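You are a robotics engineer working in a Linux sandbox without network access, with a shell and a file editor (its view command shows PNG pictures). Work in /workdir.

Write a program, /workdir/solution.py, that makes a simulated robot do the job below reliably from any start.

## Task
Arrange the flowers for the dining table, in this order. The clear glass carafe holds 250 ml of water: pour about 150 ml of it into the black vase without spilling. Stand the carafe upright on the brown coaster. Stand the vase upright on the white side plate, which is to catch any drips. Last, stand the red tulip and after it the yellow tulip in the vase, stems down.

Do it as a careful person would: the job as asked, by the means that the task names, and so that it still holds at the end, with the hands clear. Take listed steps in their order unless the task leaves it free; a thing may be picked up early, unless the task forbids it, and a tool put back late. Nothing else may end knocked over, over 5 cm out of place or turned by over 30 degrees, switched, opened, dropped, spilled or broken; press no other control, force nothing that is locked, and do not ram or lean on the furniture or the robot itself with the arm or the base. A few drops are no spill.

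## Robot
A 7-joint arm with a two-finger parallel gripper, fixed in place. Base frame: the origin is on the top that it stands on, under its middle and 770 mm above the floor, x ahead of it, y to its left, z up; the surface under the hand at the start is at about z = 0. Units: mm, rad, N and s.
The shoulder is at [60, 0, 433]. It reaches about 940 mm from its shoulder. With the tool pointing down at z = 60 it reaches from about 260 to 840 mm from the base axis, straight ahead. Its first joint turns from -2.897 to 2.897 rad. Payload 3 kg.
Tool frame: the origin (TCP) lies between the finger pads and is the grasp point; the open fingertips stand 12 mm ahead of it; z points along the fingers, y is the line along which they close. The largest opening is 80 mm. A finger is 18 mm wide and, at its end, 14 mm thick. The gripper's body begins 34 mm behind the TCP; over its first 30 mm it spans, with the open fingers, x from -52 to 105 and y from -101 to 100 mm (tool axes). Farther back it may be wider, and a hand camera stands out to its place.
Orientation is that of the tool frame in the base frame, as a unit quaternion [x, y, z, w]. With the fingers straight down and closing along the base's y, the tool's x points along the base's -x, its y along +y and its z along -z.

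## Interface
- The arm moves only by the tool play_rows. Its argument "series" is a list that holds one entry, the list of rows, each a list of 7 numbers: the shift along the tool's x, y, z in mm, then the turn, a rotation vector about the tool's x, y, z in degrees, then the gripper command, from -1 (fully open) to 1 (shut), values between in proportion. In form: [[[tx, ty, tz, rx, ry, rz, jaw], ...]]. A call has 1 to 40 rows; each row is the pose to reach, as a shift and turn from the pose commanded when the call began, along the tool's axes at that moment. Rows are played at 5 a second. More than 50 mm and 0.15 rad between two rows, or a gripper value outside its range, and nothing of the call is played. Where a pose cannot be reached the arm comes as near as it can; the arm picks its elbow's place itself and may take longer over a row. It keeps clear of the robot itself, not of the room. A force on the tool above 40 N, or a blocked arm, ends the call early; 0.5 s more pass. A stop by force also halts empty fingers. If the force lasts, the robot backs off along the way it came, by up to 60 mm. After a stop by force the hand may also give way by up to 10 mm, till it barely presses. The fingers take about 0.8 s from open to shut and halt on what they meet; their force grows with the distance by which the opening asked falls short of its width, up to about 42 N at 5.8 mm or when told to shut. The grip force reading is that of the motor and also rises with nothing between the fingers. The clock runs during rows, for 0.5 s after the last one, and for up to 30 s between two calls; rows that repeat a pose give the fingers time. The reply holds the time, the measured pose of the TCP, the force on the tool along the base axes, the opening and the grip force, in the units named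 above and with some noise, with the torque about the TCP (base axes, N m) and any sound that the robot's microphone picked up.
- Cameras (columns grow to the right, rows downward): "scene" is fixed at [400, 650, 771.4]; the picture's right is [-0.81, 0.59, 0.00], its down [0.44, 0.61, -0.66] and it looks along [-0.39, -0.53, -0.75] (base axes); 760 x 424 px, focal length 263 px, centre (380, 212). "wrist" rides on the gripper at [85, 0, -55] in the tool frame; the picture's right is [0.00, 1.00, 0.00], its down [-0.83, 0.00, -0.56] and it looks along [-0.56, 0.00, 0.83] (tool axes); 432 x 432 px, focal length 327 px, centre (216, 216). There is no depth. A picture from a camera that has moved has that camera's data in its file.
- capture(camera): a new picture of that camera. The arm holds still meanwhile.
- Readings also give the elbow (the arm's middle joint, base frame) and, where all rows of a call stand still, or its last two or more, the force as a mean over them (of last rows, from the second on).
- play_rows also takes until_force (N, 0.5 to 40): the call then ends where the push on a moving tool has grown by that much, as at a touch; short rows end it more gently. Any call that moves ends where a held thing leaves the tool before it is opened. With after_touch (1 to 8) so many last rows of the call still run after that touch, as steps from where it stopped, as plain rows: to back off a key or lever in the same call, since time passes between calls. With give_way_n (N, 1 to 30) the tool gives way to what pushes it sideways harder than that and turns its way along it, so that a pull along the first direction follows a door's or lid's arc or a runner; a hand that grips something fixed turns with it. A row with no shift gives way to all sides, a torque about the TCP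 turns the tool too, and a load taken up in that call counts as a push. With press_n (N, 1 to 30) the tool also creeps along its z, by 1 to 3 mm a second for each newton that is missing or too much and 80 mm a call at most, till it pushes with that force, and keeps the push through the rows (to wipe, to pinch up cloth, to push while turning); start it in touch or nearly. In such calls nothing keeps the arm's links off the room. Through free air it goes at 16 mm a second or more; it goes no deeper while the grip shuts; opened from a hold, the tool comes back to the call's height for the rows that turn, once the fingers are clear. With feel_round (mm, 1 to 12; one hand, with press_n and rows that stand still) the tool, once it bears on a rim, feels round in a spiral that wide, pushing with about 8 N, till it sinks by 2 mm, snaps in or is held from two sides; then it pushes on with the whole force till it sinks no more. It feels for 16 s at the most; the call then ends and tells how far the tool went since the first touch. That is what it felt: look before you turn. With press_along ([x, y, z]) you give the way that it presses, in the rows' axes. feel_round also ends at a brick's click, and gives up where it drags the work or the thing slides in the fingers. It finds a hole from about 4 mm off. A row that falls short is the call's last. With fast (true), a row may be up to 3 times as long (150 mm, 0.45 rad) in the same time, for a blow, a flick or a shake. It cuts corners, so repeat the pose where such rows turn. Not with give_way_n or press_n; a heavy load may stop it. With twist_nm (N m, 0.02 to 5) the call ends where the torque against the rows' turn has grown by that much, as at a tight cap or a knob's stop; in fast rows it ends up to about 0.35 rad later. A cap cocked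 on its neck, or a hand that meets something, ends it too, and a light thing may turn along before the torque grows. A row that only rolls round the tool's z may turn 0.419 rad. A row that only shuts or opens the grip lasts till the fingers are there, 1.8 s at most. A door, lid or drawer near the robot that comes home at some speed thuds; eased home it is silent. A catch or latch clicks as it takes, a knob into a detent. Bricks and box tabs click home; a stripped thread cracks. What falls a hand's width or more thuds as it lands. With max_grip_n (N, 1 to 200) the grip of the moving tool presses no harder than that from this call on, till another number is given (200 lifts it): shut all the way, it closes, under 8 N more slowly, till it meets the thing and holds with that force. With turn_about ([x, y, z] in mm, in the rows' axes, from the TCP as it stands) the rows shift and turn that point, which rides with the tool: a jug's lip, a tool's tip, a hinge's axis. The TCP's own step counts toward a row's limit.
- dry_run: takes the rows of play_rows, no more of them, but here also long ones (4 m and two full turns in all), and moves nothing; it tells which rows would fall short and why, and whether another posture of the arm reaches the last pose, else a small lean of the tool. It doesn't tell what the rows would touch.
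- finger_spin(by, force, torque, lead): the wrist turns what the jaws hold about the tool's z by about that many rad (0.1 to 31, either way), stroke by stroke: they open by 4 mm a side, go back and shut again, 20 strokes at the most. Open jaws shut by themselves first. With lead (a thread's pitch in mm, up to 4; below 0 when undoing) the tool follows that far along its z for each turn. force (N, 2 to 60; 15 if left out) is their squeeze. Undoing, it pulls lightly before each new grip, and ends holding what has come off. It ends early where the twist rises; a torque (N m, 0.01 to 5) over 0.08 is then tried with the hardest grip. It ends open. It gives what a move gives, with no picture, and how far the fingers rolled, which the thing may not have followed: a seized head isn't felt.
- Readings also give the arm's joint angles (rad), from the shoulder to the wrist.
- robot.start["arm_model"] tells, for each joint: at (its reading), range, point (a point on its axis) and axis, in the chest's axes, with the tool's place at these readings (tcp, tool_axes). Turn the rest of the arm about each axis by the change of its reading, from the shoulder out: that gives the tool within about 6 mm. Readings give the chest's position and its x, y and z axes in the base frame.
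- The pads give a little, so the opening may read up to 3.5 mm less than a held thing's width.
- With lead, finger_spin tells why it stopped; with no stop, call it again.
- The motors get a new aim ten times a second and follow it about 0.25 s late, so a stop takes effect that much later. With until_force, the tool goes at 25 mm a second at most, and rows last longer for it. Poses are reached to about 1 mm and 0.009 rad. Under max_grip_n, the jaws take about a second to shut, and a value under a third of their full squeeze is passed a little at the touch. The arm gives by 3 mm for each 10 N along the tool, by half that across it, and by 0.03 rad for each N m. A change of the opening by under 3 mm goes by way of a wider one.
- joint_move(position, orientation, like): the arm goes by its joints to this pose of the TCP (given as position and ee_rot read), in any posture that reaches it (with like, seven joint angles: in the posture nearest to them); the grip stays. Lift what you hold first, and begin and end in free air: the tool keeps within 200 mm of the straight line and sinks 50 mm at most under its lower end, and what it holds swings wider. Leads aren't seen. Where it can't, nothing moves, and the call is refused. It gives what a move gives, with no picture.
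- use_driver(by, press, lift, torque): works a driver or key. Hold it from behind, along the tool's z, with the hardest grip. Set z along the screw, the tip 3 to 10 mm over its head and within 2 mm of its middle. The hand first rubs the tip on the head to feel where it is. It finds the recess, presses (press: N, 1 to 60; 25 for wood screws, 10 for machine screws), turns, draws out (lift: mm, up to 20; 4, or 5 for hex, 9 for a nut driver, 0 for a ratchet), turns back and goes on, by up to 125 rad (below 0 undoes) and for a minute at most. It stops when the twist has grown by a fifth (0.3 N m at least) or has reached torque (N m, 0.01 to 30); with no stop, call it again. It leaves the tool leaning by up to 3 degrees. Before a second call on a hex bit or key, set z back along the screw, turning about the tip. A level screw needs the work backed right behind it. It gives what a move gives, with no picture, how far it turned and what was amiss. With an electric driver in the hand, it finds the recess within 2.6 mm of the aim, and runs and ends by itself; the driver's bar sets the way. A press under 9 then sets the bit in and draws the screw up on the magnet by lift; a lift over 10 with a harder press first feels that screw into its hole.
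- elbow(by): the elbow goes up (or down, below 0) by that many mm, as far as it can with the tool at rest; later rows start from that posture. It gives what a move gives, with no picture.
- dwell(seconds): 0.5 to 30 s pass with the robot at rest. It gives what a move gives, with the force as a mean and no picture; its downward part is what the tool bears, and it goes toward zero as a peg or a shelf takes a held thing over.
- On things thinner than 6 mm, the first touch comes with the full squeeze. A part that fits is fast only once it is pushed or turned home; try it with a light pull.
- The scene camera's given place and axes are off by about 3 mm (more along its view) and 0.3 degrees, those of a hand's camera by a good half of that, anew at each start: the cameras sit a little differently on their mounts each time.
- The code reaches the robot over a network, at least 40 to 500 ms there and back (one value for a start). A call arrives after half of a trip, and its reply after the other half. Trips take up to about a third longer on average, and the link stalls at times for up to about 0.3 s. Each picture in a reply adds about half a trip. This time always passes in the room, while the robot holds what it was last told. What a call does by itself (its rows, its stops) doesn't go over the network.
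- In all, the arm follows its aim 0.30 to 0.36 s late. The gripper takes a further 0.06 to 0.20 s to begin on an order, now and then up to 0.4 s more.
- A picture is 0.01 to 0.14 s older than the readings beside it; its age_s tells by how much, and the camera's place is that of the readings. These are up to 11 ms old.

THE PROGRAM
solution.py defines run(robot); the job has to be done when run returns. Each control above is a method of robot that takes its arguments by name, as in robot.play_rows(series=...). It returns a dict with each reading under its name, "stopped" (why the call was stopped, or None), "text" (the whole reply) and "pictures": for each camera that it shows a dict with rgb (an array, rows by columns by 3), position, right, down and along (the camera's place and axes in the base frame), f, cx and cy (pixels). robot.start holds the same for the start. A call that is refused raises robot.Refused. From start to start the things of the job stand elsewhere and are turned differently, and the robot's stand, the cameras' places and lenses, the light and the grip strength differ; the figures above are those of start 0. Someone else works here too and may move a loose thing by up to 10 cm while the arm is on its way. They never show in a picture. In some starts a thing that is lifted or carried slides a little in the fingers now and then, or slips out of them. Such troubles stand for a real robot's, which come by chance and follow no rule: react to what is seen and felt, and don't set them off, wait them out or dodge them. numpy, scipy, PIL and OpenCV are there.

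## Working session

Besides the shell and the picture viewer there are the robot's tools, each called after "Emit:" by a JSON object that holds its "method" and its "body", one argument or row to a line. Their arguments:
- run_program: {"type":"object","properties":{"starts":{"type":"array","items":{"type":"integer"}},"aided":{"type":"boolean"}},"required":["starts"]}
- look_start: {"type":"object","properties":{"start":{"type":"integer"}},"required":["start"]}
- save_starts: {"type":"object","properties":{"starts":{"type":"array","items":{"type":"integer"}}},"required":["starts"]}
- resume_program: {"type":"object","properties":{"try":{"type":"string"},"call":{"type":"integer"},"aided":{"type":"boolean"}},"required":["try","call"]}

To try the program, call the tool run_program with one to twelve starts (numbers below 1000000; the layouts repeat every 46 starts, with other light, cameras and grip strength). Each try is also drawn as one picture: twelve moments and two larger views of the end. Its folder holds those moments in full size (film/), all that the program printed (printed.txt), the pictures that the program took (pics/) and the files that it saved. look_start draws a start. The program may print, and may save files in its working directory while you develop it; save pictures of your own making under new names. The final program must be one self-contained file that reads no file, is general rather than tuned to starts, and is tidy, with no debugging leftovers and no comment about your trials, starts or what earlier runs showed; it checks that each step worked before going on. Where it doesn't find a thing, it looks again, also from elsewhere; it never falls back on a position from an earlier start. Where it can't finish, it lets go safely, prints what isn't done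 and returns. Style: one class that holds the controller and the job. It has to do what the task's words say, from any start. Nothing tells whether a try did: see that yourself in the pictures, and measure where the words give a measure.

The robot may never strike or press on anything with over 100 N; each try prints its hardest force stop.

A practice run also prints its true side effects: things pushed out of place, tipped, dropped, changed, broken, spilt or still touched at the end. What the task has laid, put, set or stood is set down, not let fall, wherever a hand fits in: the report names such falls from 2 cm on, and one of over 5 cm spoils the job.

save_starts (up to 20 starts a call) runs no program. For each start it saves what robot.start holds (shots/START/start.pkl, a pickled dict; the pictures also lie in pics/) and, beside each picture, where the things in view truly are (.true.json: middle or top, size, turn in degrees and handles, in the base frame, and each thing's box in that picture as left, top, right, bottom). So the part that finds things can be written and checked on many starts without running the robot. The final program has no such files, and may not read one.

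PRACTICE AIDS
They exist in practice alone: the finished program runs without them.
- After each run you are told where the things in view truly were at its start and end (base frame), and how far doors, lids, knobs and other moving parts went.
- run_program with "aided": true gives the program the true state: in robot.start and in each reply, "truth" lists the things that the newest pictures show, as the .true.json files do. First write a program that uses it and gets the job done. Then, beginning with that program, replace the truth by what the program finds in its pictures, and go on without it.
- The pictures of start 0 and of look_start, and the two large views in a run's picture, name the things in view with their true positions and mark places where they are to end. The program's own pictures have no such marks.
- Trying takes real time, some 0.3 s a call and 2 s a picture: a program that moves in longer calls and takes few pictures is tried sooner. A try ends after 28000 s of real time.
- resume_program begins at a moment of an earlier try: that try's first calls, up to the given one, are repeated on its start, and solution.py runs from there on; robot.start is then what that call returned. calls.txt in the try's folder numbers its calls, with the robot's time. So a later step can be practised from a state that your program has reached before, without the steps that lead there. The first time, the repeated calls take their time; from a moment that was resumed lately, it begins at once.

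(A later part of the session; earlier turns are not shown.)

```bash
cd /workdir && cat dev/p_vision.py
```

```text
# ---------------------------------------------------------------- the things

# Round things: (radius, height) of their outline, and the upright cylinders (radius, bottom, top) that hold them.
OUTLINES = {"vase": [(48, 0), (56, 12), (64, 50), (67, 70), (67, 90), (64, 110), (47, 198)],
            "plate": [(60, 0), (100, 19)],
            "coaster": [(50, 6)],
            "carafe": [(46, 30)]}
POSTS = {"vase": [(68, 0, 120), (57, 120, 150), (47, 150, 199)],
         "carafe": [(49, 0, 140), (38, 140, 250)],
         "plate": [(100, 0, 20)]}
VASE_TOP, CARAFE_TOP, CARAFE_RIM = 199.0, 249.0, 36.0
CLUTTER_HEIGHT = 250.0
# The floor plan: a grid of places at table height, as far as the arm reaches.
CELL = 8
PLAN = np.moveaxis(np.mgrid[-1000:1001:CELL, -1000:1001:CELL, :1][..., 0], 0, -1) + at(SHOULDER, 0)
TULIPS = ("red tulip", "yellow tulip")
STEM, HEAD = 302.0, 65.0
THINGS = ("vase", "plate", "coaster", "carafe") + TULIPS
# How much of the table a thing hides from the cameras, and the height and distance of a close look at it.
FOOTPRINTS = {"vase": 110, "plate": 115, "carafe": 70, "coaster": 60}
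CLOSE_LOOKS = {"vase": (150, 320), "plate": (10, 430), "coaster": (6, 400), "carafe": (230, 280),
               "red tulip": (10, 400), "yellow tulip": (10, 400)}


# ---------------------------------------------------------------- seeing

def ramp(x, low, high):
    return np.clip((x - low) / (high - low), 0, 1)


def circle(radius, z=0.0, count=24):
    return radius * level(np.arange(count) * 2 * np.pi / count) + z * UP


def grid(middle, reach, step):
    """Places on a level grid, within reach of middle."""
    x, y = (step * np.mgrid[-(reach // step):reach // step + 1, -(reach // step):reach // step + 1]).reshape(2, -1)
    return (np.stack([x, y, 0 * x], 1)[np.hypot(x, y) <= reach] + middle).astype(np.float32)


def pixels(view, points):
    """Columns, rows and depths of points in a view."""
    x, y, depth = np.moveaxis((np.asarray(points, np.float32) - view["eye"]) @ view["axes"], -1, 0)
    scale = view["f"] / np.maximum(depth, 1)
    return view["cx"] - 0.5 + x * scale, view["cy"] - 0.5 + y * scale, depth


def make_view(picture, joints, opening, load=()):
    """A picture as maps of how much each pixel looks like each thing, with the robot itself blanked out."""
    view = {key: float(picture[key]) for key in ("f", "cx", "cy")}
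    view["eye"] = np.float32(picture["position"])
    view["axes"] = np.float32([picture["right"], picture["down"], picture["along"]]).T
    red, green, blue = np.log(cv2.GaussianBlur(np.float32(picture["rgb"]), (0, 0), 0.6) + 8).transpose(2, 0, 1)
    warm, tan, bright = red - green, green - blue, green - np.log(np.float32(130))
    woody = (warm > 0.1) & (warm < 0.4) & (tan > 0.1) & (tan < 0.45) & (bright > -0.9)
    if woody.mean() > 0.04:
        warm = warm - 0.8 * (np.median(warm[woody]) - 0.225)
        tan = tan - 0.8 * (np.median(tan[woody]) - 0.26)
        bright = bright - np.median(bright[woody])
    lit, plain = ramp(bright, -1.2, -0.8), ramp(warm, 0.6, 0.45) * ramp(tan, 0.9, 0.7) * ramp(warm, 0.08, 0.14)
    stem = ramp(tan - 2 * warm, 0.15, 0.6) * ramp(warm, 0.2, 0.05) * ramp(tan, 0.15, 0.3) * ramp(bright, -2.2, -1.7)
    view["maps"] = {
        "wood": plain * lit,
        "plate": ramp(warm + tan, 0.38, 0.2) * ramp(warm, -0.2, -0.12) * ramp(bright, -0.55, -0.2),
        "vase": ramp(bright, -0.55, -1.15) * (1 - stem) * ramp(warm, 0.9, 0.7),
        "coaster": 2 * ramp(tan, 0.15, 0.55) * plain,
        "carafe": ramp(warm, 0.24, 0.1) * lit,
        "rim": ramp(cv2.morphologyEx(bright, cv2.MORPH_BLACKHAT, np.ones((7, 7))), 0.1, 0.6),
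        "stem": stem,
        "red tulip": ramp(warm, 0.55, 0.9) * ramp(tan, 0.45, 0.25),
        "yellow tulip": ramp(tan, 0.65, 0.95) * ramp(warm, -0.05, 0.05) * ramp(warm, 0.55, 0.4) * lit}
    view["hidden"] = robot_mask(view, bright.shape, joints, opening, load)
    return view


def robot_mask(view, shape, joints, opening, load):
    """The pixels that show the robot, its stand or its load."""
    def box(low, high):
        return low + np.indices((2, 2, 2)).reshape(3, -1).T * np.subtract(high, low)

    tool = tool_pose(joints)
    solids = [box(STAND_PLATE[0] + 70 * UP, STAND_PLATE[1])]
    solids += [np.r_[circle(radius, z), circle(radius, min(z + 50, top))] + [x, y, 0]
               for x, y, radius, bottom, top in STAND_POSTS for z in range(bottom, min(top, 700), 50)]
    solids += [apply(tool, box([-11, side * (opening / 2 - 2), near], [11, side * (opening / 2 + thick), far]))
               for side in (1, -1) for thick, near, far in ((16, -14, 14), (28, -32, -8))]
    link, centres, radii = ball_centres(joints, load)
    on_hand = np.linalg.norm(view["eye"] - tool[:3, 3]) < 120
    for i, (centre, radius) in enumerate(zip(centres, radii)):
        if not (on_hand and link[i] == 6 and i < len(ARM_BALLS)):
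            sight = unit(centre - view["eye"])
            solids.append(centre + (radius + 8) * unit(np.cross(circle(1) @ view["axes"].T, sight)))
    mask = np.zeros(shape, np.uint8)
    for solid in solids:
        u, v, depth = pixels(view, solid)
        if (depth > 10).sum() > 2:
            cv2.fillConvexPoly(mask, cv2.convexHull(np.int32(np.c_[u, v][depth > 10].round())), 1)
    return mask > 0


def sample(view, kind, points):
    """The values of one of the maps at rows of points; NaN where the view doesn't show them."""
    u, v, depth = pixels(view, points)
    source = np.where(view["hidden"], np.nan, view["maps"][kind]).astype(np.float32)
    u, v = np.where(depth > 10, u, -9).reshape(-1, u.shape[-1]), v.reshape(-1, u.shape[-1])
    parts = [cv2.remap(source, u[i:i + 30000], v[i:i + 30000], cv2.INTER_LINEAR, borderValue=np.nan)
             for i in range(0, len(u), 30000)]
    return np.concatenate(parts).reshape(depth.shape)


def mean_seen(values, share=0.5):
    """Row means over what is seen; NaN where less than that share is."""
    seen = np.isfinite(values).sum(-1)
    return np.where(seen >= share * values.shape[-1], np.nansum(values, -1) / np.maximum(seen, 1), np.nan)


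def outline(name, places, eye, count):
    """Points on the outline of a round thing at each place as seen from eye, and the outward directions there."""
    radius, z = np.float32(OUTLINES[name]).T
    sight = unit(places + z.mean() * UP - eye)[:, None]
    side = unit(np.cross(sight, [0.01, 0.003, 1]))
    ring = circle(1, count=count)
    out = across = np.float32(ring[:, :1] * side + ring[:, 1:2] * np.cross(sight, side))
    sight, foot = np.float32(sight), (places - eye)[:, None]
    for _ in range(2):
        flat = np.hypot(out[..., :1], out[..., 1:2]) + 1e-6
        best = (radius * flat + z * out[..., 2:]).argmax(-1)[..., None]
        points = np.concatenate([radius[best] * out[..., :2] / flat, z[best]], -1)
        out = across - sight * ((foot + points) * across).sum(-1, keepdims=True) / ((foot + points) * sight).sum(-1, keepdims=True)
    return places[:, None] + points, out


def likeness(view, name, places, slack):
    """For each place, how well the view shows the thing within slack of it: about 1 if so, NaN if it can't tell."""
    score = np.full(len(places), np.nan)
    shown = np.isfinite(sample(view, "wood", places[:, None] + np.float32(circle(40, 20, 3)))).any(1)
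    if not shown.any():
        return score
    places = np.float32(places[shown])
    count = 20 if slack > 4 else 48
    if name in TULIPS:
        head, around = (places[:, None] + circle(radius, 18, 8) for radius in (9, 55))
        score[shown] = mean_seen(sample(view, name, head)) - mean_seen(sample(view, name, around))
        return score
    edge, out = outline(name, places, view["eye"], count)
    apart = 12 if name == "carafe" else slack
    step = sample(view, name, edge - apart * out) - sample(view, name, edge + apart * out)
    all_round = (mean_seen(step) + np.fmin.reduce(mean_seen(step.reshape(len(step), 4, -1)), 1)) / 2
    core = mean_seen(sample(view, name, (edge + edge.mean(1, keepdims=True)) / 2))
    if name == "carafe":
        rings = [sample(view, "rim", places[:, None] + circle(CARAFE_RIM + offset, CARAFE_TOP, count))
                 for offset in (0, -slack / 2, slack / 2, -slack - 5, slack + 5)]
        line = mean_seen((np.max(rings[:3], 0) + rings[0]) / 2 - np.minimum(rings[3], rings[4]))
        water = (ramp(all_round, 0.05, 0.5) * ramp(core, 0.25, 0.55)
                 * ramp(mean_seen(sample(view, "wood", edge + 20 * out)), 0.4, 0.8))
        score[shown] = np.fmax(1.6 * line - 0.3, (slack > 4) * water * (0.6 + 0.8 * np.nan_to_num(line, nan=0.1)))
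    elif name == "coaster":
        score[shown] = 1.2 * all_round * ramp(core, 0.9, 1.3)
    else:
        score[shown] = mean_seen(step) * ramp(core, 0.3, 0.75)
    return score


def evidence(views, name, places, slack):
    """The views' joint vote for the thing at each place: above 0 where more speaks for it than against it."""
    votes = np.array([likeness(view, name, places, slack) for view in views]) - 0.25
    return np.nansum(np.where(votes < 0, 0.5 * votes, votes), 0)


def pinpoint(views, name, guess, reach):
    """The place within reach of guess where the views show the thing best, and their vote for it."""
    places = grid(guess, reach, 4)
    votes = evidence(views, name, places, 8)
    vote, places = votes.max(), grid(places[votes.argmax()], 12, 1.5)
    votes = evidence(views, name, places, 3.5)
    weights = np.maximum(votes - votes.max() + 0.15 * np.ptp(votes), 0) + 1e-9
    return weights @ places / weights.sum(), vote


def stem_points(base, yaw, along, aside=0.0):
    """Points of a lying tulip whose head begins at base and points towards yaw."""
    along, yaw = np.asarray(along, float)[:, None], np.asarray(yaw)
    line = along * level(yaw)[..., None, :] + aside * level(yaw + np.pi / 2)[..., None, :]
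    return np.asarray(base)[..., None, :] * [1, 1, 0] + line + (16 + along * 12.5 / STEM) * UP


def trace_tulip(views, name, head):
    """From the place of a lying tulip's head: where its stem meets the head, its heading, and how green the stem is."""
    def shown(kind, bases, yaws, along, aside=0.0):
        values = np.concatenate([sample(view, kind, stem_points(bases, yaws, along, aside)) for view in views], -1)
        return np.nan_to_num(mean_seen(values, 0.1))

    def fit(bases, yaws):
        score = 0
        for along in (np.arange(-24, -3, 3), np.arange(-200, -24, 8), np.arange(-STEM + 3, -200, 6)):
            score += shown("stem", bases, yaws, along) - sum(shown("stem", bases, yaws, along, s) for s in (-7, 7)) / 4
        for s in (-6, 0, 6):
            score += (shown(name, bases, yaws, np.arange(8, 58, 4), s) - shown("wood", bases, yaws, np.arange(3, 58, 4), s)) / 6
        score -= 0.5 * (shown("stem", bases, yaws, [2, 4, 6, 9]) + shown("stem", bases, yaws, -STEM - np.array([2, 4, 6, 9])))
        return score + 0.5 * (shown("stem", bases, yaws, [-2, -4, -6]) + shown("stem", bases, yaws, -STEM + np.array([2, 4, 6])))

    yaws = np.radians(np.arange(0, 360, 0.7))
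    yaw = yaws[shown("stem", head - 35 * level(yaws), yaws, np.arange(-STEM, 0, 6)).argmax()]
    base = head - 35 * level(yaw)
    for size in (3.0, 1.0):
        along, near, far = size * np.mgrid[-5:6, -3:4, -4:5].reshape(3, -1)
        bases = base + along[:, None] * level(yaw) + near[:, None] * level(yaw + np.pi / 2)
        yaws = yaw + (near - far) / STEM
        scores = fit(bases, yaws)
        weights = np.maximum(scores - scores.max() + 0.12, 0)
        base, yaw = weights @ bases / weights.sum(), weights @ yaws / weights.sum()
    return at(base, 0), yaw, float(shown("stem", base[None], np.array([yaw]), np.arange(-STEM, 0, 6))[0])


def find_head(views, name, places):
    """The middle of a tulip's head among those places, and the views' vote for it."""
    votes = evidence(views, name, places - 18 * UP, 8)
    weights = np.maximum(votes - votes.max() + 0.1, 0)
    return weights @ places / weights.sum(), votes.max()


def find_table(views):
    """Which places of the floor plan lie on the table top."""
    seen = np.array([sample(view, "wood", PLAN) for view in views])
    wood = ndimage.binary_opening(np.nansum(seen - 0.3, 0) > 0.3, iterations=3)
    labels, _ = ndimage.label(wood)
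    table = np.zeros(wood.shape, np.uint8)
    if wood.any():
        cells = np.argwhere(labels == np.bincount(labels[wood]).argmax())
        cv2.fillConvexPoly(table, cv2.convexHull(np.int32(cells[:, ::-1])), 1)
    return ndimage.binary_erosion(table, iterations=2) & ((PLAN < STAND_PLATE[0]) | (PLAN > STAND_PLATE[1]))[..., :2].any(-1)


def find_clutter(views, table, known, height=70):
    """Upright cylinders round whatever hides the wood from all views, but for the known things (x, y, radius)."""
    through = []
    for view in views:
        ground = view["eye"] + (PLAN + height * UP - view["eye"]) * view["eye"][2] / (view["eye"][2] - height)
        on_table = ndimage.map_coordinates(table, np.moveaxis(ground - PLAN[0, 0], -1, 0)[:2] / CELL, order=0)
        through.append(np.where(on_table, cv2.GaussianBlur(sample(view, "wood", ground), (5, 5), 0), np.nan))
    covered = table & (np.fmax.reduce(through) < 0.7) & (np.linalg.norm(PLAN - at(SHOULDER, 0), axis=-1) < 950)
    for x, y, radius in known:
        covered &= np.hypot(PLAN[..., 0] - x, PLAN[..., 1] - y) > radius
    depth, posts = CELL * ndimage.distance_transform_edt(ndimage.binary_closing(covered, iterations=2)), []
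    while depth.max() > 30:
        x, y, _ = PLAN[np.unravel_index(depth.argmax(), depth.shape)]
        posts.append((x, y, depth.max() + 40, 0, CLUTTER_HEIGHT))
        depth[np.hypot(PLAN[..., 0] - x, PLAN[..., 1] - y) < depth.max() + 15] = 0
    return posts
```

```bash
cd /workdir && cat dev/p_ways.py dev/p_init.py dev/p_motion.py
```

```text
# ---------------------------------------------------------------- grips and ways

# A thing's frame has its origin at its foot and z along its axis; a hold is the tool's pose in that frame.
NECK, PINCH, STEM_GRIP = 195.0, 187.0, STEM - 16
OPENING = {"carafe": 80, "vase": 40, "red tulip": 25, "yellow tulip": 25}
GRIPPED_WIDTH = {"carafe": (46, 63), "vase": (3, 15), "red tulip": (2, 11), "yellow tulip": (2, 11)}
CENTRE_OF_MASS = {"carafe": 85.0, "vase": 76.0}
BODIES = {"carafe": [(*p, 20) for p in circle(30, 19, 6)] + [(0, 0, 60, 50), (0, 0, 110, 49), (0, 0, 160, 38), (0, 0, 222, 42)],
          "vase": [(*p, 22) for p in circle(34, 21, 6)] + [(0, 0, 82, 68), (0, 0, 165, 52)]}
BODIES.update({name: [(0, 0, z, 45) for z in range(0, 340, 55)] for name in TULIPS})
VASE_FLOOR, BASE_TOP = 8.0, 6.0
# Kinds of carry: height of the foot, outward bulge of the arc, and what speaks against it.
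CARRIES = [(height, bulge, cost + abs(bulge) / 3000) for height, cost in ((42, 0), (140, 0.15), (245, 0.25), (305, 0.3))
           for bulge in (0, 130, -130 if height < 100 else 260)]
SAFE = 0.2
LIFT = 25.0
POUR_ML, NEWTON_PER_ML = 150.0, 0.00981


def inverse(frame):
    return np.linalg.inv(frame)


def upright(place, yaw):
    return pose(place, turn(2, yaw))


def holds(name, by_foot=False):
    """The ways to hold a thing, each with what speaks against it. A tulip is held under its head or by its foot."""
    if name == "carafe":
        return [(pose([-2, 0, NECK], facing(0)), 0.0)]
    if name == "vase":
        return [(pose([-40, 0, PINCH], facing(0, np.pi / 2 - 0.25) @ turn(2, flip) @ turn(1, pitch)), 0.3 * abs(pitch))
                for flip in (np.pi / 2, -np.pi / 2) for pitch in (0, 0.4, -0.4)]
    if by_foot:
        return [(pose([-7, 0, 75], facing(0, -rise) @ turn(2, np.pi)), rise) for rise in (0.05, 0.3)]
    return [(pose([0, 0, STEM_GRIP], facing(0, -rise)), 0.6 * abs(rise - 0.1)) for rise in (0.05, 0.25, 0.42, 0.55, -0.2, -0.4)]


def load_of(name, hold):
    """The balls of a held thing in the tool's frame."""
    balls = np.array(BODIES[name], float)
    return np.c_[apply(inverse(hold), balls[:, :3]), balls[:, 3]]


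def lying(base, yaw):
    """The frame of a tulip on the table; its x axis points down."""
    end, top = stem_points(base, yaw, [-STEM, 0])
    along, left = unit(top - end), level(yaw + np.pi / 2)
    return pose(end, np.stack([np.cross(left, along), left, along], 1))


def approach(name, grasp):
    """The tool's poses on the way in: where it looks from, where it lines up, where it grips."""
    ahead = grasp[:3, 2]
    if name == "carafe":
        return [shifted(grasp, 120 * UP - 120 * ahead), shifted(grasp, -85 * ahead), grasp]
    if name == "vase":
        return [shifted(grasp, 50 * UP - 40 * ahead), shifted(grasp, -40 * ahead), grasp]
    grasp = shifted(grasp, max(0, 14.5 + 9 * abs(grasp[2, 0]) - grasp[2, 3]) * UP)
    return [shifted(grasp, 30 * grasp[:3, 0] + 50 * UP - 110 * ahead), shifted(grasp, -45 * ahead), grasp]


def withdrawal(name, tool):
    """The tool's poses on the way out, after it has let go."""
    ahead = tool[:3, 2]
    if ahead[2] < -0.7:
        return [tool, shifted(tool, -40 * ahead), shifted(tool, 60 * UP - 40 * ahead)]
    return [tool, shifted(tool, -80 * ahead), shifted(tool, 50 * UP - 105 * ahead)]


def swing(start, goal, height, bulge):
    """Upright poses from start to goal: to a height, round the robot in an arc, and straight to the goal's height."""
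    ends = np.array([start[:3, 3], goal[:3, 3]]) - at(SHOULDER, 0)
    (first, last), radius, yaw = yaw_of(ends), np.hypot(ends[:, 0], ends[:, 1]), yaw_of(start[:3, 0])
    spin = last - first + wrap(yaw_of(goal[:3, 0]) - yaw - last + first)
    arc = np.hypot(abs(last - first) * (radius.mean() + bulge / 2), np.ptp(radius) + 2 * abs(bulge))
    marks = np.cumsum(np.r_[0, np.ceil([abs(height - ends[0, 2]) / 35 + 0.01, max(arc / 35, abs(spin) / 0.13) + 0.01,
                                        abs(height - ends[1, 2]) / 35 + 0.01])])
    steps = np.arange(1, marks[-1] + 1)
    share, z = np.interp(steps, marks, [0, 0, 1, 1]), np.interp(steps, marks, [ends[0, 2], height, height, ends[1, 2]])
    out = radius[0] + share * (radius[1] - radius[0]) + bulge * np.sin(np.pi * share)
    return upright(at(SHOULDER, 0) + out[:, None] * level(first + share * (last - first)) + z[:, None] * UP, yaw + share * spin)


def pouring(vase, yaw, side, degrees):
    """The carafe's poses as it tips sideways: beside the vase at first, with its lip over the mouth before it flows."""
    rot = turn(2, yaw) @ turn(0, side * np.radians(degrees))
    away = np.interp(degrees, [50, 78, 86, 110], [170, 106, 72, 54])[..., None]
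    neck = vase + (VASE_TOP + 89) * UP - away * side * level(yaw - np.pi / 2) - 10 * level(yaw)
    return pose(neck - NECK * rot[..., 2], rot)


def insertion(vase, yaw, foot, lean):
    """A tulip's poses: over the vase, well inside it, and leaning away from the hand just over its floor."""
    over = upright(vase + 0.6 * foot, yaw)
    return [shifted(over, (VASE_TOP + 30) * UP), shifted(over, 125 * UP),
            pose(vase + foot + (VASE_FLOOR + 12) * UP, turn(2, yaw) @ turn(1, lean))]


def clear_of_stand(place, radius):
    """The nearest place at which a thing of that radius has room beside the robot's stand."""
    nearest = at(np.clip(place, STAND_PLATE[0], STAND_PLATE[1]), place[2])
    return nearest + unit(place - nearest + 1e-6 * level(yaw_of(place))) * max(np.linalg.norm(place - nearest), radius + 5)


class FlowerArranger:
    """The controller and the job."""

    def __init__(self, robot):
        self.robot, self.reading = robot, robot.start
        self.jaw = -1.0
        self.held = None        # name, hold and width of what is in the fingers
        self.places = {}        # foot of a round thing, base of a lying tulip's head, middle of a standing one's
        self.headings = {}      # of the lying tulips
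        self.standing = []      # the tulips in the vase
        self.covered = []       # the mats that something stands on
        self.votes = {}         # for each thing, how much speaks for each place on the table
        self.table, self.clutter = None, []
        self.bounds = np.array([[1.0, 0, 2000]])
        self.full_weight, self.poured = None, 0.0
        self.random = np.random.default_rng(0)

    # ------------------------------------------------------------ the robot's controls

    @property
    def joints(self):
        return np.array(self.reading["joint angles"], float)

    @property
    def tool(self):
        return pose(self.reading["position"], Rotation.from_quat(self.reading["ee_rot"]).as_matrix())

    def call(self, control, **arguments):
        """Use a control that gives readings; returns why it stopped early, if it did."""
        try:
            self.reading = getattr(self.robot, control)(**arguments)
        except self.robot.Refused as refusal:
            raise RuntimeError(f"{control} was refused: {refusal}") from refusal
        if self.held and self.reading["gripper_width"] < self.held["width"] / 2:
            name = self.held["name"]
            self.note_release()
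            raise RuntimeError(f"the {name} slipped out of the fingers")
        return self.reading["stopped"]

    def play(self, frames, step=28.0, step_angle=0.1, touch=None):
        """Lead the tool through poses with soft starts and stops; True if a touch of that force ended it."""
        frames = np.concatenate([self.tool[None], between([self.tool, *frames], step / 8, step_angle / 8)])
        shifts = np.linalg.norm(np.diff(frames[:, :3, 3], axis=0), axis=1)
        turns = Rotation.from_matrix(frames[:-1, :3, :3].transpose(0, 2, 1) @ frames[1:, :3, :3]).magnitude()
        progress = np.r_[0, np.cumsum(np.maximum(shifts / step, turns / step_angle) + 1e-9)]
        ends = np.linspace(0, progress[-1], int(progress[-1] // 36) + 2)
        for begin, end in zip(ends, ends[1:]):
            count = int(np.ceil(end - begin)) + (0 if touch else 2)
            speed = np.minimum(np.minimum(np.arange(count), np.arange(count)[::-1]) + 1, 1 if touch else 3)
            marks = begin + (end - begin) * np.cumsum(speed) / speed.sum()
            steps = inverse(self.tool) @ frames[np.minimum(np.searchsorted(progress, marks - 1e-6), len(frames) - 1)]
            rows = np.c_[steps[:, :3, 3], Rotation.from_matrix(steps[:, :3, :3]).as_rotvec(degrees=True),
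                         np.full(count, self.jaw)]
            stopped = self.call("play_rows", series=[rows.tolist()], **({"until_force": touch} if touch else {}))
            if stopped and touch and "as much as was asked" in stopped:
                return True
            if stopped:
                raise RuntimeError(f"a move was cut short: {stopped}")
        return False

    def settle(self, frame):
        """Take out what is left of the error after a longer move."""
        for _ in range(2):
            miss = inverse(self.tool) @ frame
            if np.linalg.norm(miss[:3, 3]) > 1.2 or Rotation.from_matrix(miss[:3, :3]).magnitude() > 0.015:
                self.play([frame], step=15)

    def set_opening(self, width, rows=2):
        self.jaw = 1 - width / 40
        self.call("play_rows", series=[[[0, 0, 0, 0, 0, 0, self.jaw]] * rows])

    def weigh(self, seconds):
        self.call("dwell", seconds=seconds)
        return -self.reading["mean force"][2]

    # ------------------------------------------------------------ planning

    def posts(self, name):
        """Upright cylinders (x, y, radius, bottom, top) round a thing where it is now."""
        place = self.places[name]
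        if name in self.standing:
            mouth = self.places["vase"] + 0.35 * (place - self.places["vase"]) * [1, 1, 0] + VASE_TOP * UP
            return [(x, y, radius, z - 20, z + 20) for share, radius in ((0.2, 25), (0.5, 25), (0.8, 20), (1.1, 22))
                    for x, y, z in [mouth + share * (place - mouth)]]
        if name in TULIPS:
            return [(x, y, 42, 0, top) for along, top in ((35, 36), (-45, 22), (-125, 16))
                    for x, y, _ in stem_points(place, self.headings[name], [along])]
        return [(*place[:2], radius, place[2] + bottom, place[2] + top) for radius, bottom, top in POSTS.get(name, [])]

    def room(self, load=FINGER_BALLS, gone=(), near=()):
        """What a move has to mind: the load, the obstacles, and those that only the hand may come close to."""
        names = [name for name in self.places if name not in gone]
        return (load, self.clutter + [post for name in names if name not in near for post in self.posts(name)],
                [post for name in names if name in near for post in self.posts(name)])

    def safety(self, q, room):
        """1 for a posture with ample room in its joints and round its links and load, 0 or less for one with none."""
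        load, posts, near_posts = room
        link, centres, radii = ball_centres(q, load)
        is_load = (np.arange(len(link)) >= len(ARM_BALLS))[link >= 2]
        outer, sized, arm = centres[:, link >= 2], radii[link >= 2], (link >= 2) & (link < 6)
        gap = np.minimum(gap_to_posts(outer, sized, posts), gap_to_posts(centres[:, arm], radii[arm], near_posts))
        gap = np.minimum(gap, (outer[..., 2] - sized + np.where(is_load, 40, 12)).min(1))
        gap = np.minimum(gap, (self.bounds[:, 2] - (outer[..., :2] @ self.bounds[:, :2].T + sized[:, None]).max(1)).min(1))
        outside = np.maximum(np.maximum(STAND_PLATE[0] - outer, outer - STAND_PLATE[1]), 0)
        own = (np.linalg.norm(outside, axis=2) - sized + 12 * is_load).min(1)
        own = np.minimum(own, gap_to_posts(outer, sized, STAND_POSTS))
        own = np.minimum(own, gap_between(centres, radii, link >= 5, link <= 2))
        own = np.minimum(own, gap_between(centres, radii, link == 6, (link == 3) | (np.arange(len(link)) == ELBOW_END)))
        return np.minimum.reduce([gap / 50, own / 40, joint_room(q) / 0.25, np.ones(len(q))])

    def follow(self, q, ways, room):
        """Foresee the arm on each way from its posture: joints at the end, least safety, travel of the joints."""
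        q, lengths = np.array(q), np.array([len(way) for way in ways])
        frames, firsts = np.concatenate(ways), np.cumsum(lengths) - lengths
        safety, travel = np.ones(len(q)), np.zeros(len(q))
        for i in range(lengths.max()):
            live = np.flatnonzero((safety >= SAFE) & (i < lengths))
            if not len(live):
                break
            goals = frames[firsts[live] + i]
            after, miss = step_towards(step_towards(q[live], goals)[0], goals)
            stride = np.linalg.norm(after - q[live], axis=1)
            asked = np.linalg.norm((goals - tool_pose(q[live]))[:, :3] * [0.7, 0.7, 0.7, 1 / 300], axis=(1, 2))
            now = np.minimum(self.safety(after, room), 1.6 - stride / (asked + 0.01) / 4)
            safety[live] = np.minimum(safety[live], np.where(miss < 0.04, now, -1))
            travel[live] += stride
            q[live] = after
        return q, safety, travel

    def begin(self, choices, room, each=4):
        """Plans that begin with safe postures at one of the choices (label, pose, cost), best first."""
        plans = []
        for label, frame, cost in choices:
            q = postures(frame)
            q = q[joint_room(q) >= 0.25 * SAFE]
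            safety = self.safety(q, room) if len(q) else np.zeros(0)
            q, costs = q[safety >= SAFE], (cost + (1 - safety) ** 2 + self.awkwardness(q))[safety >= SAFE]
            plans += [Plan(q[i], q[i], costs[i], [label], []) for i in spread_out(q, -costs, each)]
        return sorted(plans, key=lambda plan: plan.cost)

    def extend(self, plans, choices, room, keep=24):
        """Continue each plan along each of its choices (label, way, cost); the best that stay safe, best first."""
        pairs = [(plan, *choice) for plan in plans for choice in choices(plan)]
        if not pairs:
            return []
        plans, labels, ways, costs = zip(*pairs)
        q, safety, travel = self.follow([plan.end for plan in plans], ways, room)
        costs = np.array([plan.cost for plan in plans]) + costs + (1 - safety) ** 2 + 0.03 * travel
        safe = np.flatnonzero(safety >= SAFE)
        return [Plan(plans[i].start, q[i], costs[i], plans[i].labels + [labels[i]], plans[i].ways + [ways[i]])
                for i in safe[spread_out(q[safe], -costs[safe], keep, 0.35)]]

    def from_here(self):
        return [Plan(self.joints, self.joints, 0.0, [], [])]

    def awkwardness(self, q):
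        """What speaks against a posture: a long way to it, or an elbow far to the side."""
        return 0.04 * np.linalg.norm(q - self.joints, axis=-1) + 0.03 * q[..., 2] ** 2

    def edge_safety(self, a, b, room, count=30):
        """Least safety on straight joint moves; a tight place at either end counts for less."""
        a, b = np.broadcast_arrays(np.atleast_2d(a), np.atleast_2d(b))
        share = np.linspace(0, 1, count + 1)[:, None]
        safety = self.safety((a[:, None] + share * (b - a)[:, None]).reshape(-1, 7), room).reshape(len(a), -1)
        way = np.linalg.norm(b - a, axis=1)[:, None] * share.T
        needed = np.minimum(np.minimum(safety[:, :1] + 0.4 * way, safety[:, -1:] + 0.4 * way[:, ::-1]) - 0.05, 0.75)
        return (safety - needed).min(1)

    def route(self, start, goal, room):
        """Joint waypoints from start to goal with room to spare; none if no way is found."""
        if self.edge_safety(start, goal, room, 60)[0] >= 0:
            return [goal]
        from_start, from_goal = np.zeros((0, 7)), np.zeros((0, 7))
        for scatter in (0.25, 0.4, 0.6, 0.8, 1.0, 0.5, 1.0):
            vias = start + self.random.uniform(0, 1, (500, 1)) * (goal - start) + self.random.normal(0, scatter, (500, 7))
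            vias = vias[self.safety(vias, room) >= 0.9][:150]
            if not len(vias):
                continue
            first, last = (self.edge_safety(end, vias, room) >= 0 for end in (start, goal))
            from_start, from_goal = np.r_[from_start, vias[first]], np.r_[from_goal, vias[last]]
            routes = [[via] for via in vias[first & last]]
            if not routes and scatter > 0.3 and len(from_start) and len(from_goal):
                a, b = self.random.choice(from_start, 200), self.random.choice(from_goal, 200)
                free = self.edge_safety(a, b, room) >= 0
                routes = [list(pair) for pair in zip(a[free], b[free])]
            for route in sorted(routes, key=lambda r: np.linalg.norm(np.diff([start, *r, goal], axis=0), axis=1).sum()):
                if self.edge_safety(np.array([start, *route]), np.array([*route, goal]), room, 90).min() >= -0.05:
                    return [*route, goal]
        return []

    def travel(self, goal, room, route=None):
        """Go to a posture by joint moves, each short enough to be nearly straight."""
        route = route or self.route(self.joints, goal, room)
        if not route:
            raise RuntimeError("found no free way for the arm")
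        for waypoint in route:
            start = self.joints
            for count in range(int(abs(waypoint - start).max() // 1.3) + 1, 12):
                points = tool_pose(np.linspace(start, waypoint, 4 * count + 1))[:, :3, 3]
                bow = points[2::4] - (points[:-1:4] + points[4::4]) / 2
                if np.linalg.norm(bow, axis=1).max() < 70 and bow[:, 2].min() > -25:
                    break
            for q in np.linspace(start, waypoint, count + 1)[1:]:
                frame = tool_pose(q)
                stopped = self.call("joint_move", position=frame[:3, 3].tolist(), like=q.tolist(),
                                    orientation=Rotation.from_matrix(frame[:3, :3]).as_quat().tolist())
                if stopped:
                    raise RuntimeError(f"a joint move was cut short: {stopped}")
```

```bash
cd /workdir && cat dev/p_job.py
```

```text
    # ------------------------------------------------------------ looking

    def look(self, camera):
        picture = self.robot.capture(camera=camera)["pictures"][camera]
        load = load_of(self.held["name"], self.held["hold"]) if self.held else ()
        return make_view(picture, self.joints, self.reading["gripper_width"], load)

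    def survey(self, names, attempt=0):
        """Sweep the hand's camera over the table from high up, and take the likeliest place for each of names."""
        views, side = [], 1 if self.joints[0] > 0 else -1
        for i, azimuth in enumerate(side * np.linspace(1.4, -1.4, 5) * (1, 1.35, 0.75)[attempt % 3]):
            self.travel(np.array([azimuth, -0.15 + 0.2 * (attempt % 3), 0, 1.45 - 0.15 * (attempt % 3), 0, 2.22, 0]), self.room())
            views += [self.look(camera) for camera in (("wrist",) if i % 4 else ("wrist", "scene"))]
        self.table = find_table(views)
        if not self.table.any():
            raise RuntimeError("found no table")
        for name in names:
            self.votes[name] = evidence(views, name, PLAN[self.table], 8)
            self.places.pop(name, None)
            if self.guess(name):
                self.locate(views, name, 15)
        known = [(*self.places[name][:2], radius) for name, radius in FOOTPRINTS.items() if name in self.places]
        self.clutter = find_clutter(views, self.table, known)
        outward, corners = circle(1, count=16)[:, :2], np.array([SHOULDER, *self.places.values()])[:, :2]
        self.bounds = np.c_[outward, (corners @ outward.T).max(0) + 430]

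    def guess(self, name):
        """Take the place that the last survey favours for a thing, never the same one twice; False if there is none."""
        places, votes = PLAN[self.table], self.votes.get(name, np.zeros(1))
        if votes.max() < 0.15:
            return False
        self.places[name] = places[votes.argmax()]
        self.headings.setdefault(name, 0.0)
        votes[np.linalg.norm(places - self.places[name], axis=1) < 70] = 0
        return True

    def sighting(self, views, name, reach):
        """Where the views show a thing within reach of its last place: place, heading and their vote."""
        place = self.places[name]
        if name not in TULIPS:
            found, vote = pinpoint(views, name, place, reach)
            return found, 0.0, vote
        head, vote = find_head(views, name, grid(at(place, 18), reach + 40, 4))
        base, heading, green = trace_tulip(views, name, head)
        return base, heading, min(vote, green - 0.2)

    def locate(self, views, name, reach=130):
        """Update a thing's place from the views; False if they don't show it."""
        place, heading, vote = self.sighting(views, name, reach)
        if vote > 0.25:
            self.places[name], self.headings[name] = place, heading
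        return vote > 0.25

    def look_at(self, target, distance, attempt=0):
        """A view of target from above; later attempts look from other sides."""
        choices = []
        for lean in (0.1, 0.35, 0.6, 0.85):
            for side in np.arange(4) * np.pi / 2:
                for spin in np.arange(4) * np.pi / 2:
                    axes = turn(2, yaw_of(target - SHOULDER) + side) @ turn(1, np.pi - lean) @ turn(2, spin)
                    frame = pose(target - distance * axes[:, 2], axes) @ inverse(pose(CAMERA_PLACE, CAMERA_AXES))
                    cost = 0.25 * lean if not attempt else abs(lean - 0.35) + 0.3 * abs(wrap(side - attempt * np.pi / 2))
                    choices.append((None, frame, cost))
        self.go_to_best(self.begin(choices, self.room(), 2), self.room(), "a place to look from")
        return self.look("wrist")

    def find(self, name):
        """Make sure of a thing's place from close by. If it isn't there, look from elsewhere, and then all over."""
        height, distance = CLOSE_LOOKS[name]
        for attempt in range(3):
            if attempt or name not in self.places:
                self.survey([name], attempt)
            for candidate in range(2):
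                if name not in self.places or (candidate and not self.guess(name)):
                    break
                for side in range(2):
                    target = self.places[name] + height * UP
                    if self.locate([self.look_at(target, distance + 110 * side, side * (attempt + 1))], name, 130 + 70 * side):
                        if np.linalg.norm((self.places[name] - target)[:2]) > 70:
                            self.locate([self.look_at(self.places[name] + height * UP, distance)], name)
                        return
        self.places.pop(name, None)
        raise RuntimeError(f"didn't find the {name}")

    def watch(self):
        """Check through the scene camera whether things are still where they were; the names of those that aren't."""
        views, moved = [self.look("scene")], []
        for name, place in list(self.places.items()):
            if name in self.covered + self.standing:
                continue
            middle = place + 35 * level(self.headings[name]) if name in TULIPS else place
            here = evidence(views, name, grid(middle, 14, 4), 8).max()
            if here < 0.2:
                found, heading, vote = self.sighting(views, name, 125)
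                if vote > max(here, 0) + 0.3 and np.linalg.norm(found - place) > 18:
                    print(f"the {name} has been moved")
                    self.places[name], self.headings[name] = found, heading
                    moved.append(name)
        return moved

    def find_in_vase(self, names):
        """Update the heads of the tulips that stand in the vase, and the vase's place; the names of those seen there."""
        for attempt in range(3):
            views = [self.look_at(self.places["vase"] + 260 * UP, 400, attempt), self.look("scene")]
            heads = grid(np.zeros(3), 135, 4)
            heads[:, 2] = VASE_FLOOR + np.sqrt((STEM + HEAD / 2) ** 2 - 1.7 * (heads ** 2).sum(1))
            found = {name: find_head(views, name, self.places["vase"] + heads) for name in names}
            seen = [name for name in names if found[name][1] > 0.4]
            self.places.update({name: found[name][0] for name in seen})
            if len(seen) == len(names):
                break
        self.locate(views[:1], "vase", 15)
        return seen

    # ------------------------------------------------------------ picking up and setting down

    def go_to_best(self, plans, room, what):
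        """Travel to the beginning of the best plan that there is a way to."""
        for plan in plans[:4]:
            route = self.route(self.joints, plan.start, room)
            if route:
                self.travel(plan.start, room, route)
                return plan
        raise RuntimeError(f"the arm can't reach {what}")

    def frame_of(self, name, yaw):
        return lying(self.places[name], self.headings[name]) if name in TULIPS else upright(self.places[name], yaw)

    def plan_pick(self, name, by_foot=False):
        """Plans for reaching a thing and lifting it; their first label is the turn of its frame and the hold."""
        yaws = [0.0] if name in TULIPS else np.arange(0, 2 * np.pi, np.pi / (12 if name == "carafe" else 6))
        choices = [((yaw, hold), approach(name, self.frame_of(name, yaw) @ hold)[0], cost)
                   for yaw in yaws for hold, cost in holds(name, by_foot)]

        def way_in(plan):
            yaw, hold = plan.labels[0]
            frames = approach(name, self.frame_of(name, yaw) @ hold)
            return [(None, between(frames + [shifted(frames[-1], LIFT * UP)]), 0)]

        fingers = [(0, side * (OPENING[name] / 2 + 8), -14, 18) for side in (1, -1)]
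        plans = self.begin(choices, self.room(), 8 if name in TULIPS else 4)
        return self.extend(plans, way_in, self.room(fingers, near=TULIPS if name in TULIPS else [name]), 120)

    def widening(self, plans, onward):
        """What onward makes of the best plans, or of more of them if that isn't good."""
        found = []
        for some in (plans[:20], plans[20:]):
            if some and not (found and found[0].cost < 0.6):
                found = sorted(found + onward(some), key=lambda plan: plan.cost)
        return found

    def pick_up(self, name, onward, by_foot=False):
        """Grip a thing in a way that suits what onward makes of the plans, and lift it a little."""
        for _ in range(4):
            plan = self.go_to_best(self.widening(self.plan_pick(name, by_foot), onward), self.room(), f"the {name}")
            (yaw, hold), planned = plan.labels[0], self.frame_of(name, 0)
            self.set_opening(OPENING[name])
            others = set(self.watch()) - {name}
            if not self.locate([self.look("wrist")], name):
                self.find(name)
                continue
            change = abs(self.frame_of(name, 0) - planned)
            if not others and change[:3, 3].max() < 20 and change[:3, :3].max() < 0.15 and self.reach_in(name, yaw, hold):
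                break
        else:
            raise RuntimeError(f"the {name} didn't stay where it was seen")
        self.set_opening(0, 3)
        width, (least, most) = self.reading["gripper_width"], GRIPPED_WIDTH[name]
        if not least < width < most:
            self.withdraw(name)
            raise RuntimeError(f"the fingers closed to {width:.0f} mm, not on the {name}")
        self.held = {"name": name, "hold": hold, "width": width, "by foot": by_foot, "from": self.frame_of(name, yaw)}
        del self.places[name]
        self.play([shifted(self.tool, LIFT * UP)], step=12)
        if name not in TULIPS:
            self.balance()

    def reach_in(self, name, yaw, hold):
        """Bring the open fingers round a thing; False, with the hand back out, if it has moved meanwhile."""
        outside, lined_up, grasp = approach(name, self.frame_of(name, yaw) @ hold)
        self.play([lined_up], step=18)
        self.settle(lined_up)
        if name == "carafe":
            found, _, vote = self.sighting([self.look("wrist")], name, 12)
        if self.play([grasp], step=4, touch=2.5):
            self.play([lined_up, outside], step=12)
            return False
        return True

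    def balance(self):
        """Find from the torque how the held thing hangs, correct the hold, and bring the thing upright."""
        name, forces, moments = self.held["name"], [], []
        for _ in range(6):
            forces.append(self.weigh(0.5))
            moments.append(self.reading["moment"])
        weight, moment = np.mean(forces), np.mean(moments, 0)
        if weight < 3:
            raise RuntimeError(f"the {name} doesn't hang in the fingers")
        thing = self.tool @ inverse(self.held["hold"])
        expected = apply(thing, CENTRE_OF_MASS[name] * UP) - self.tool[:3, 3]
        offset = 1000 * np.array([moment[1], -moment[0]]) / weight
        felt = at(offset, -np.sqrt(max(expected @ expected - offset @ offset, 1)))
        twist = Rotation.from_rotvec(self.tool[:3, :3].T @ np.cross(unit(felt), unit(expected)))
        self.held["hold"] = self.held["hold"] @ pose(np.zeros(3), twist.as_matrix())
        thing = self.tool @ inverse(self.held["hold"])
        self.settle(upright(thing[:3, 3], yaw_of(thing[:3, 0])) @ self.held["hold"])

    def lower(self, frame, force):
        """Lower the held thing till it meets something, slowly near frame; how far above frame that was."""
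        if not self.play([shifted(frame, 10 * UP)], step=5, touch=force):
            if not self.play([shifted(frame, -25 * UP)], step=1.6, touch=force):
                raise RuntimeError(f"the {self.held['name']} met nothing to stand on")
        return self.tool[2, 3] - frame[2, 3]

    def hand_over_weight(self):
        for _ in range(8):
            bearing = self.weigh(0.7)
            if bearing < 1:
                return
            self.play([shifted(self.tool, -np.clip(0.3 * bearing, 0.8, 2.5) * UP)], step=2)
        raise RuntimeError(f"the {self.held['name']} doesn't come to rest")

    def note_release(self):
        """The held thing is now taken to be where the fingers had it, or on the table below."""
        name, thing = self.held["name"], self.tool @ inverse(self.held["hold"])
        self.places[name] = at(apply(thing, (STEM if name in TULIPS else 0) * UP), 0)
        self.held = None

    def withdraw(self, name):
        self.set_opening(OPENING[name] + (15 if name in TULIPS else 0), 3)
        self.play(withdrawal(name, self.tool), step=14)

    def hold_in(self, plan):
        return self.held["hold"] if self.held else plan.labels[0][1]

    def by_hold(self, plans):
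        """The holds that plans use, each with its plans."""
        groups = {}
        for plan in plans:
            groups.setdefault(self.hold_in(plan).tobytes(), (self.hold_in(plan), []))[1].append(plan)
        return groups.values()

    def plan_carry(self, plans, name, goals, near=(), keep=24):
        """Continue plans by each kind of carry to each of the goals (label, upright pose of the thing, cost)."""
        found = []
        for hold, group in self.by_hold(plans):
            flat = lying(np.zeros(3), 0.0) @ hold if name in TULIPS else hold

            def choices(plan):
                start = tool_pose(plan.end) @ inverse(flat)
                for label, goal, cost in goals:
                    ends = np.array([start, goal])
                    if abs(wrap(np.diff(yaw_of(ends[:, :3, 0]) - yaw_of(ends[:, :3, 3] - SHOULDER))[0])) < 2.3:
                        yield from ((label, swing(start, goal, height, bulge) @ flat, cost + more) for height, bulge, more in CARRIES)

            found += self.extend(group, choices, self.room(load_of(name, hold), [name], near), keep)
        return sorted(found, key=lambda plan: plan.cost)

    def spot_on(self, name, mat):
        return clear_of_stand(at(self.places[mat], BASE_TOP), POSTS[name][0][0])

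    def plan_setting(self, plans, name, mat):
        """Continue plans by carrying a thing to just over a mat, lowering it and drawing the hand back."""
        goals = [(yaw, upright(self.spot_on(name, mat) + 30 * UP, yaw), 0) for yaw in np.arange(0, 2 * np.pi, np.pi / 8)]

        def way_out(plan):
            over = tool_pose(plan.end)
            return [(None, between([over] + withdrawal(name, shifted(over, -30 * UP))), 0)]

        return self.extend(self.plan_carry(plans, name, goals, [mat]), way_out, self.room(gone=[name]))

    def carry(self, planner, what):
        """Take the first stage of the best plan from here, anew as long as things turn out to have been moved."""
        self.watch()
        for _ in range(4):
            plans = planner(self.from_here())
            if not plans:
                raise RuntimeError(f"the arm can't carry the {self.held['name']} to {what}")
            self.play(plans[0].ways[0], step=22, step_angle=0.09)
            if not self.watch():
                return plans[0]
        raise RuntimeError("things don't stay where they were seen")

    def stand_on(self, name, mat):
        """Carry the held thing to a mat, set it down, and see that it stands there."""
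        plan = self.carry(lambda plans: self.plan_setting(plans, name, mat), f"the {mat}")
        self.balance()
        spot = self.spot_on(name, mat)
        goal = upright(spot, plan.labels[0]) @ self.held["hold"]
        self.settle(shifted(goal, 30 * UP))
        if self.lower(goal, 3) > 20:
            raise RuntimeError(f"the {name} met something over the {mat}")
        self.hand_over_weight()
        self.note_release()
        self.places[name] = spot
        self.covered.append(mat)
        self.withdraw(name)
        self.find(name)
        if np.linalg.norm(self.places[name] - spot) > 18:
            self.covered.remove(mat)
            raise RuntimeError(f"the {name} stands off the middle of the {mat}")

    # ------------------------------------------------------------ the job

    def plan_pour(self, plans):
        """Continue plans by carrying the carafe to the vase, tipping it, and standing it on the coaster."""
        if not plans:
            return []
        vase, hold = self.places["vase"], self.hold_in(plans[0])
        load, tilts = load_of("carafe", hold), np.r_[7:101:7, 100:-1:-10].astype(float)
        tipping = self.room(load, gone=["carafe"], near=["vase"])
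        goals = [((yaw, side), pouring(vase, yaw, side, 0.0), 0) for yaw in np.arange(0, 2 * np.pi, np.pi / 8) for side in (1, -1)
                 if self.begin([(None, pouring(vase, yaw, side, 100.0) @ hold, 0)], tipping, 1)]
        plans = self.plan_carry(plans, "carafe", goals, keep=150)
        plans = self.extend(plans, lambda plan: [(None, pouring(vase, *plan.labels[-1], tilts) @ hold, 0)], tipping, 16)
        return self.plan_setting(plans, "carafe", "coaster")

    def pour(self):
        """Tip the held carafe over the vase in small steps until it has lost the weight of the water asked for."""
        yaw, side = self.carry(self.plan_pour, "the vase").labels[0]
        self.balance()

        def tip_to(degrees, pace):
            self.play(pouring(self.places["vase"], yaw, side, np.array(degrees, float)) @ self.held["hold"], 15, pace)

        def tilt():
            return np.degrees(np.arccos((self.tool @ inverse(self.held["hold"]))[2, 2]))

        def weigh_out(seconds):
            self.poured = (self.full_weight - self.weigh(seconds)) / NEWTON_PER_ML

        tip_to(np.r_[0:80:6], 0.07)
        if self.full_weight is None:
            self.full_weight = self.weigh(20)
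        tip_to([82, 86], 0.03)
        while self.poured < POUR_ML - 8 and tilt() < 108:
            tip_to([tilt() + np.clip((POUR_ML - self.poured) / 55, 0.3, 2)], 0.01)
            self.weigh(3)
            weigh_out(3 if self.poured < 90 else 8)
            print("tilt", tilt(), self.poured)
        tip_to([86, 82, 78], 0.05)
        weigh_out(20)
        tip_to(np.r_[72:-1:-6], 0.07)
        print(f"poured {self.poured:.0f} ml")
        if self.poured < POUR_ML - 20:
            raise RuntimeError("too little water has run out")

    def water_vase(self):
        if not self.held:
            for name in ("carafe", "coaster", "vase"):
                self.find(name)
            self.pick_up("carafe", self.plan_pour)
        self.pour()

    def move_to_mat(self, name, mat):
        if not self.held:
            self.find(mat)
            self.pick_up(name, lambda plans: self.plan_setting(plans, name, mat))
        self.stand_on(name, mat)

    def plan_insertion(self, name, hold):
        """Plans for standing a held tulip in the vase, clear of one that is there already; labelled with its poses."""
        vase, choices = self.places["vase"], []
        for yaw in np.arange(0, 2 * np.pi, np.pi / 12):
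            foot, lean, cost = -14 * level(yaw), 0.2, 0
            for other in self.standing:
                taken = yaw_of(self.places[other] - vase)
                apart = wrap(yaw - taken)
                foot, lean = 15 * level(taken + np.copysign(np.pi / 2, apart)) - 8 * level(taken), 0.08
                cost = 0.25 * abs(abs(apart) - 0.9)
            frames = np.array(insertion(vase, yaw, foot, lean))
            choices.append((frames, frames[0] @ hold, cost))

        def way(plan):
            frames = list(plan.labels[0] @ hold)
            return [(None, between(frames + withdrawal(name, shifted(frames[-1], -12 * UP))), 0)]

        room = self.room([(0, 0, -8, 22)], gone=[name])
        return self.extend(self.begin(choices, room), way, room)

    def plan_laying(self, plans, name):
        """Continue plans by carrying a tulip, held by its foot, to a free place where its head is within reach."""
        base = self.held["from"][:3, 3] + STEM * self.held["from"][:3, 2] if self.held else self.places[name]
        heading, goals, posts = self.headings[name], [], self.room(gone=[name])[1] + STAND_POSTS
        for place in grid(at(base, 0), 420, 60).astype(float):
            for yaw in heading + np.array([0, 0.5, -0.5, 1, -1]):
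                points = stem_points(place, yaw, [-STEM - 20, -200, -100, -15, HEAD + 20])
                cells = np.clip((points - PLAN[0, 0])[:, :2] / CELL, 0, len(PLAN) - 1).astype(int)
                balls = np.r_[points, [place + 150 * UP]][None], np.array([45, 45, 45, 45, 30, 120])
                if (450 < np.linalg.norm((place - SHOULDER)[:2]) < 740 and self.table[tuple(cells.T)].all()
                        and gap_to_posts(*balls, posts)[0] > 15):
                    goals.append(((place, yaw), upright(place + LIFT * UP, yaw), np.linalg.norm(place - base) / 500 + abs(yaw - heading) / 4))
        return self.plan_carry(plans, name, sorted(goals, key=lambda goal: goal[2])[:20])

    def lay_closer(self, name):
        place, yaw = self.carry(lambda plans: self.plan_laying(plans, name), "a place within reach").labels[0]
        self.play([approach(name, lying(place, yaw) @ self.held["hold"])[-1]], step=3, touch=2.5)
        self.note_release()
        self.places[name], self.headings[name] = place, yaw
        self.withdraw(name)

    def put_in_vase(self, name):
        def insertable(plans):
            return [plan._replace(cost=plan.cost + best.cost) for hold, group in self.by_hold(plans)
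                    for best in self.plan_insertion(name, hold)[:1] for plan in group]

        if not self.held and not insertable(self.plan_pick(name)):
            self.pick_up(name, lambda plans: self.plan_laying(plans, name), by_foot=True)
        if self.held and self.held["by foot"]:
            self.lay_closer(name)
        if not self.held:
            self.pick_up(name, insertable)
        self.look("wrist")
        hold = self.held["hold"]
        plan = self.go_to_best(self.plan_insertion(name, hold), self.room(load_of(name, hold)), "over the vase")
        over, inside, leaning = plan.labels[0] @ hold
        self.settle(over)
        self.look("wrist")
        self.watch()
        if self.play([inside, leaning], step=5, step_angle=0.03, touch=2.5) or abs(self.lower(shifted(leaning, -12 * UP), 2)) > 15:
            self.play([inside, over] if self.tool[2, 3] < inside[2, 3] else [over], step=12)
            raise RuntimeError(f"the {name} didn't reach the floor of the vase")
        self.look("scene")
        self.note_release()
        self.places[name] = apply(plan.labels[0][-1], (STEM + HEAD / 2) * UP) + 30 * leaning[:3, 2]
        self.standing.append(name)
        self.withdraw(name)
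        missing = set(self.standing) - set(self.find_in_vase(self.standing))
        for other in missing:
            self.standing.remove(other)
            del self.places[other]
        if missing:
            raise RuntimeError(f"the {' and the '.join(missing)} can't be seen in the vase")

    def run(self):
        steps = [("find the things", lambda: self.survey(THINGS)),
                 (f"pour {POUR_ML:.0f} ml of water into the vase", self.water_vase),
                 ("stand the carafe on the coaster", lambda: self.move_to_mat("carafe", "coaster")),
                 ("stand the vase on the plate", lambda: self.move_to_mat("vase", "plate"))]
        steps += [(f"stand the {name} in the vase", lambda name=name: self.put_in_vase(name)) for name in TULIPS]
        for index, (words, step) in enumerate(steps):
            for _ in range(3):
                try:
                    step()
                    break
                except RuntimeError as trouble:
                    print(f"trying to {words}: {trouble}")
            else:
                print("not done: " + "; ".join(words for words, _ in steps[index:]))
                return
        print("all done")


def run(robot):
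    FlowerArranger(robot).run()
```

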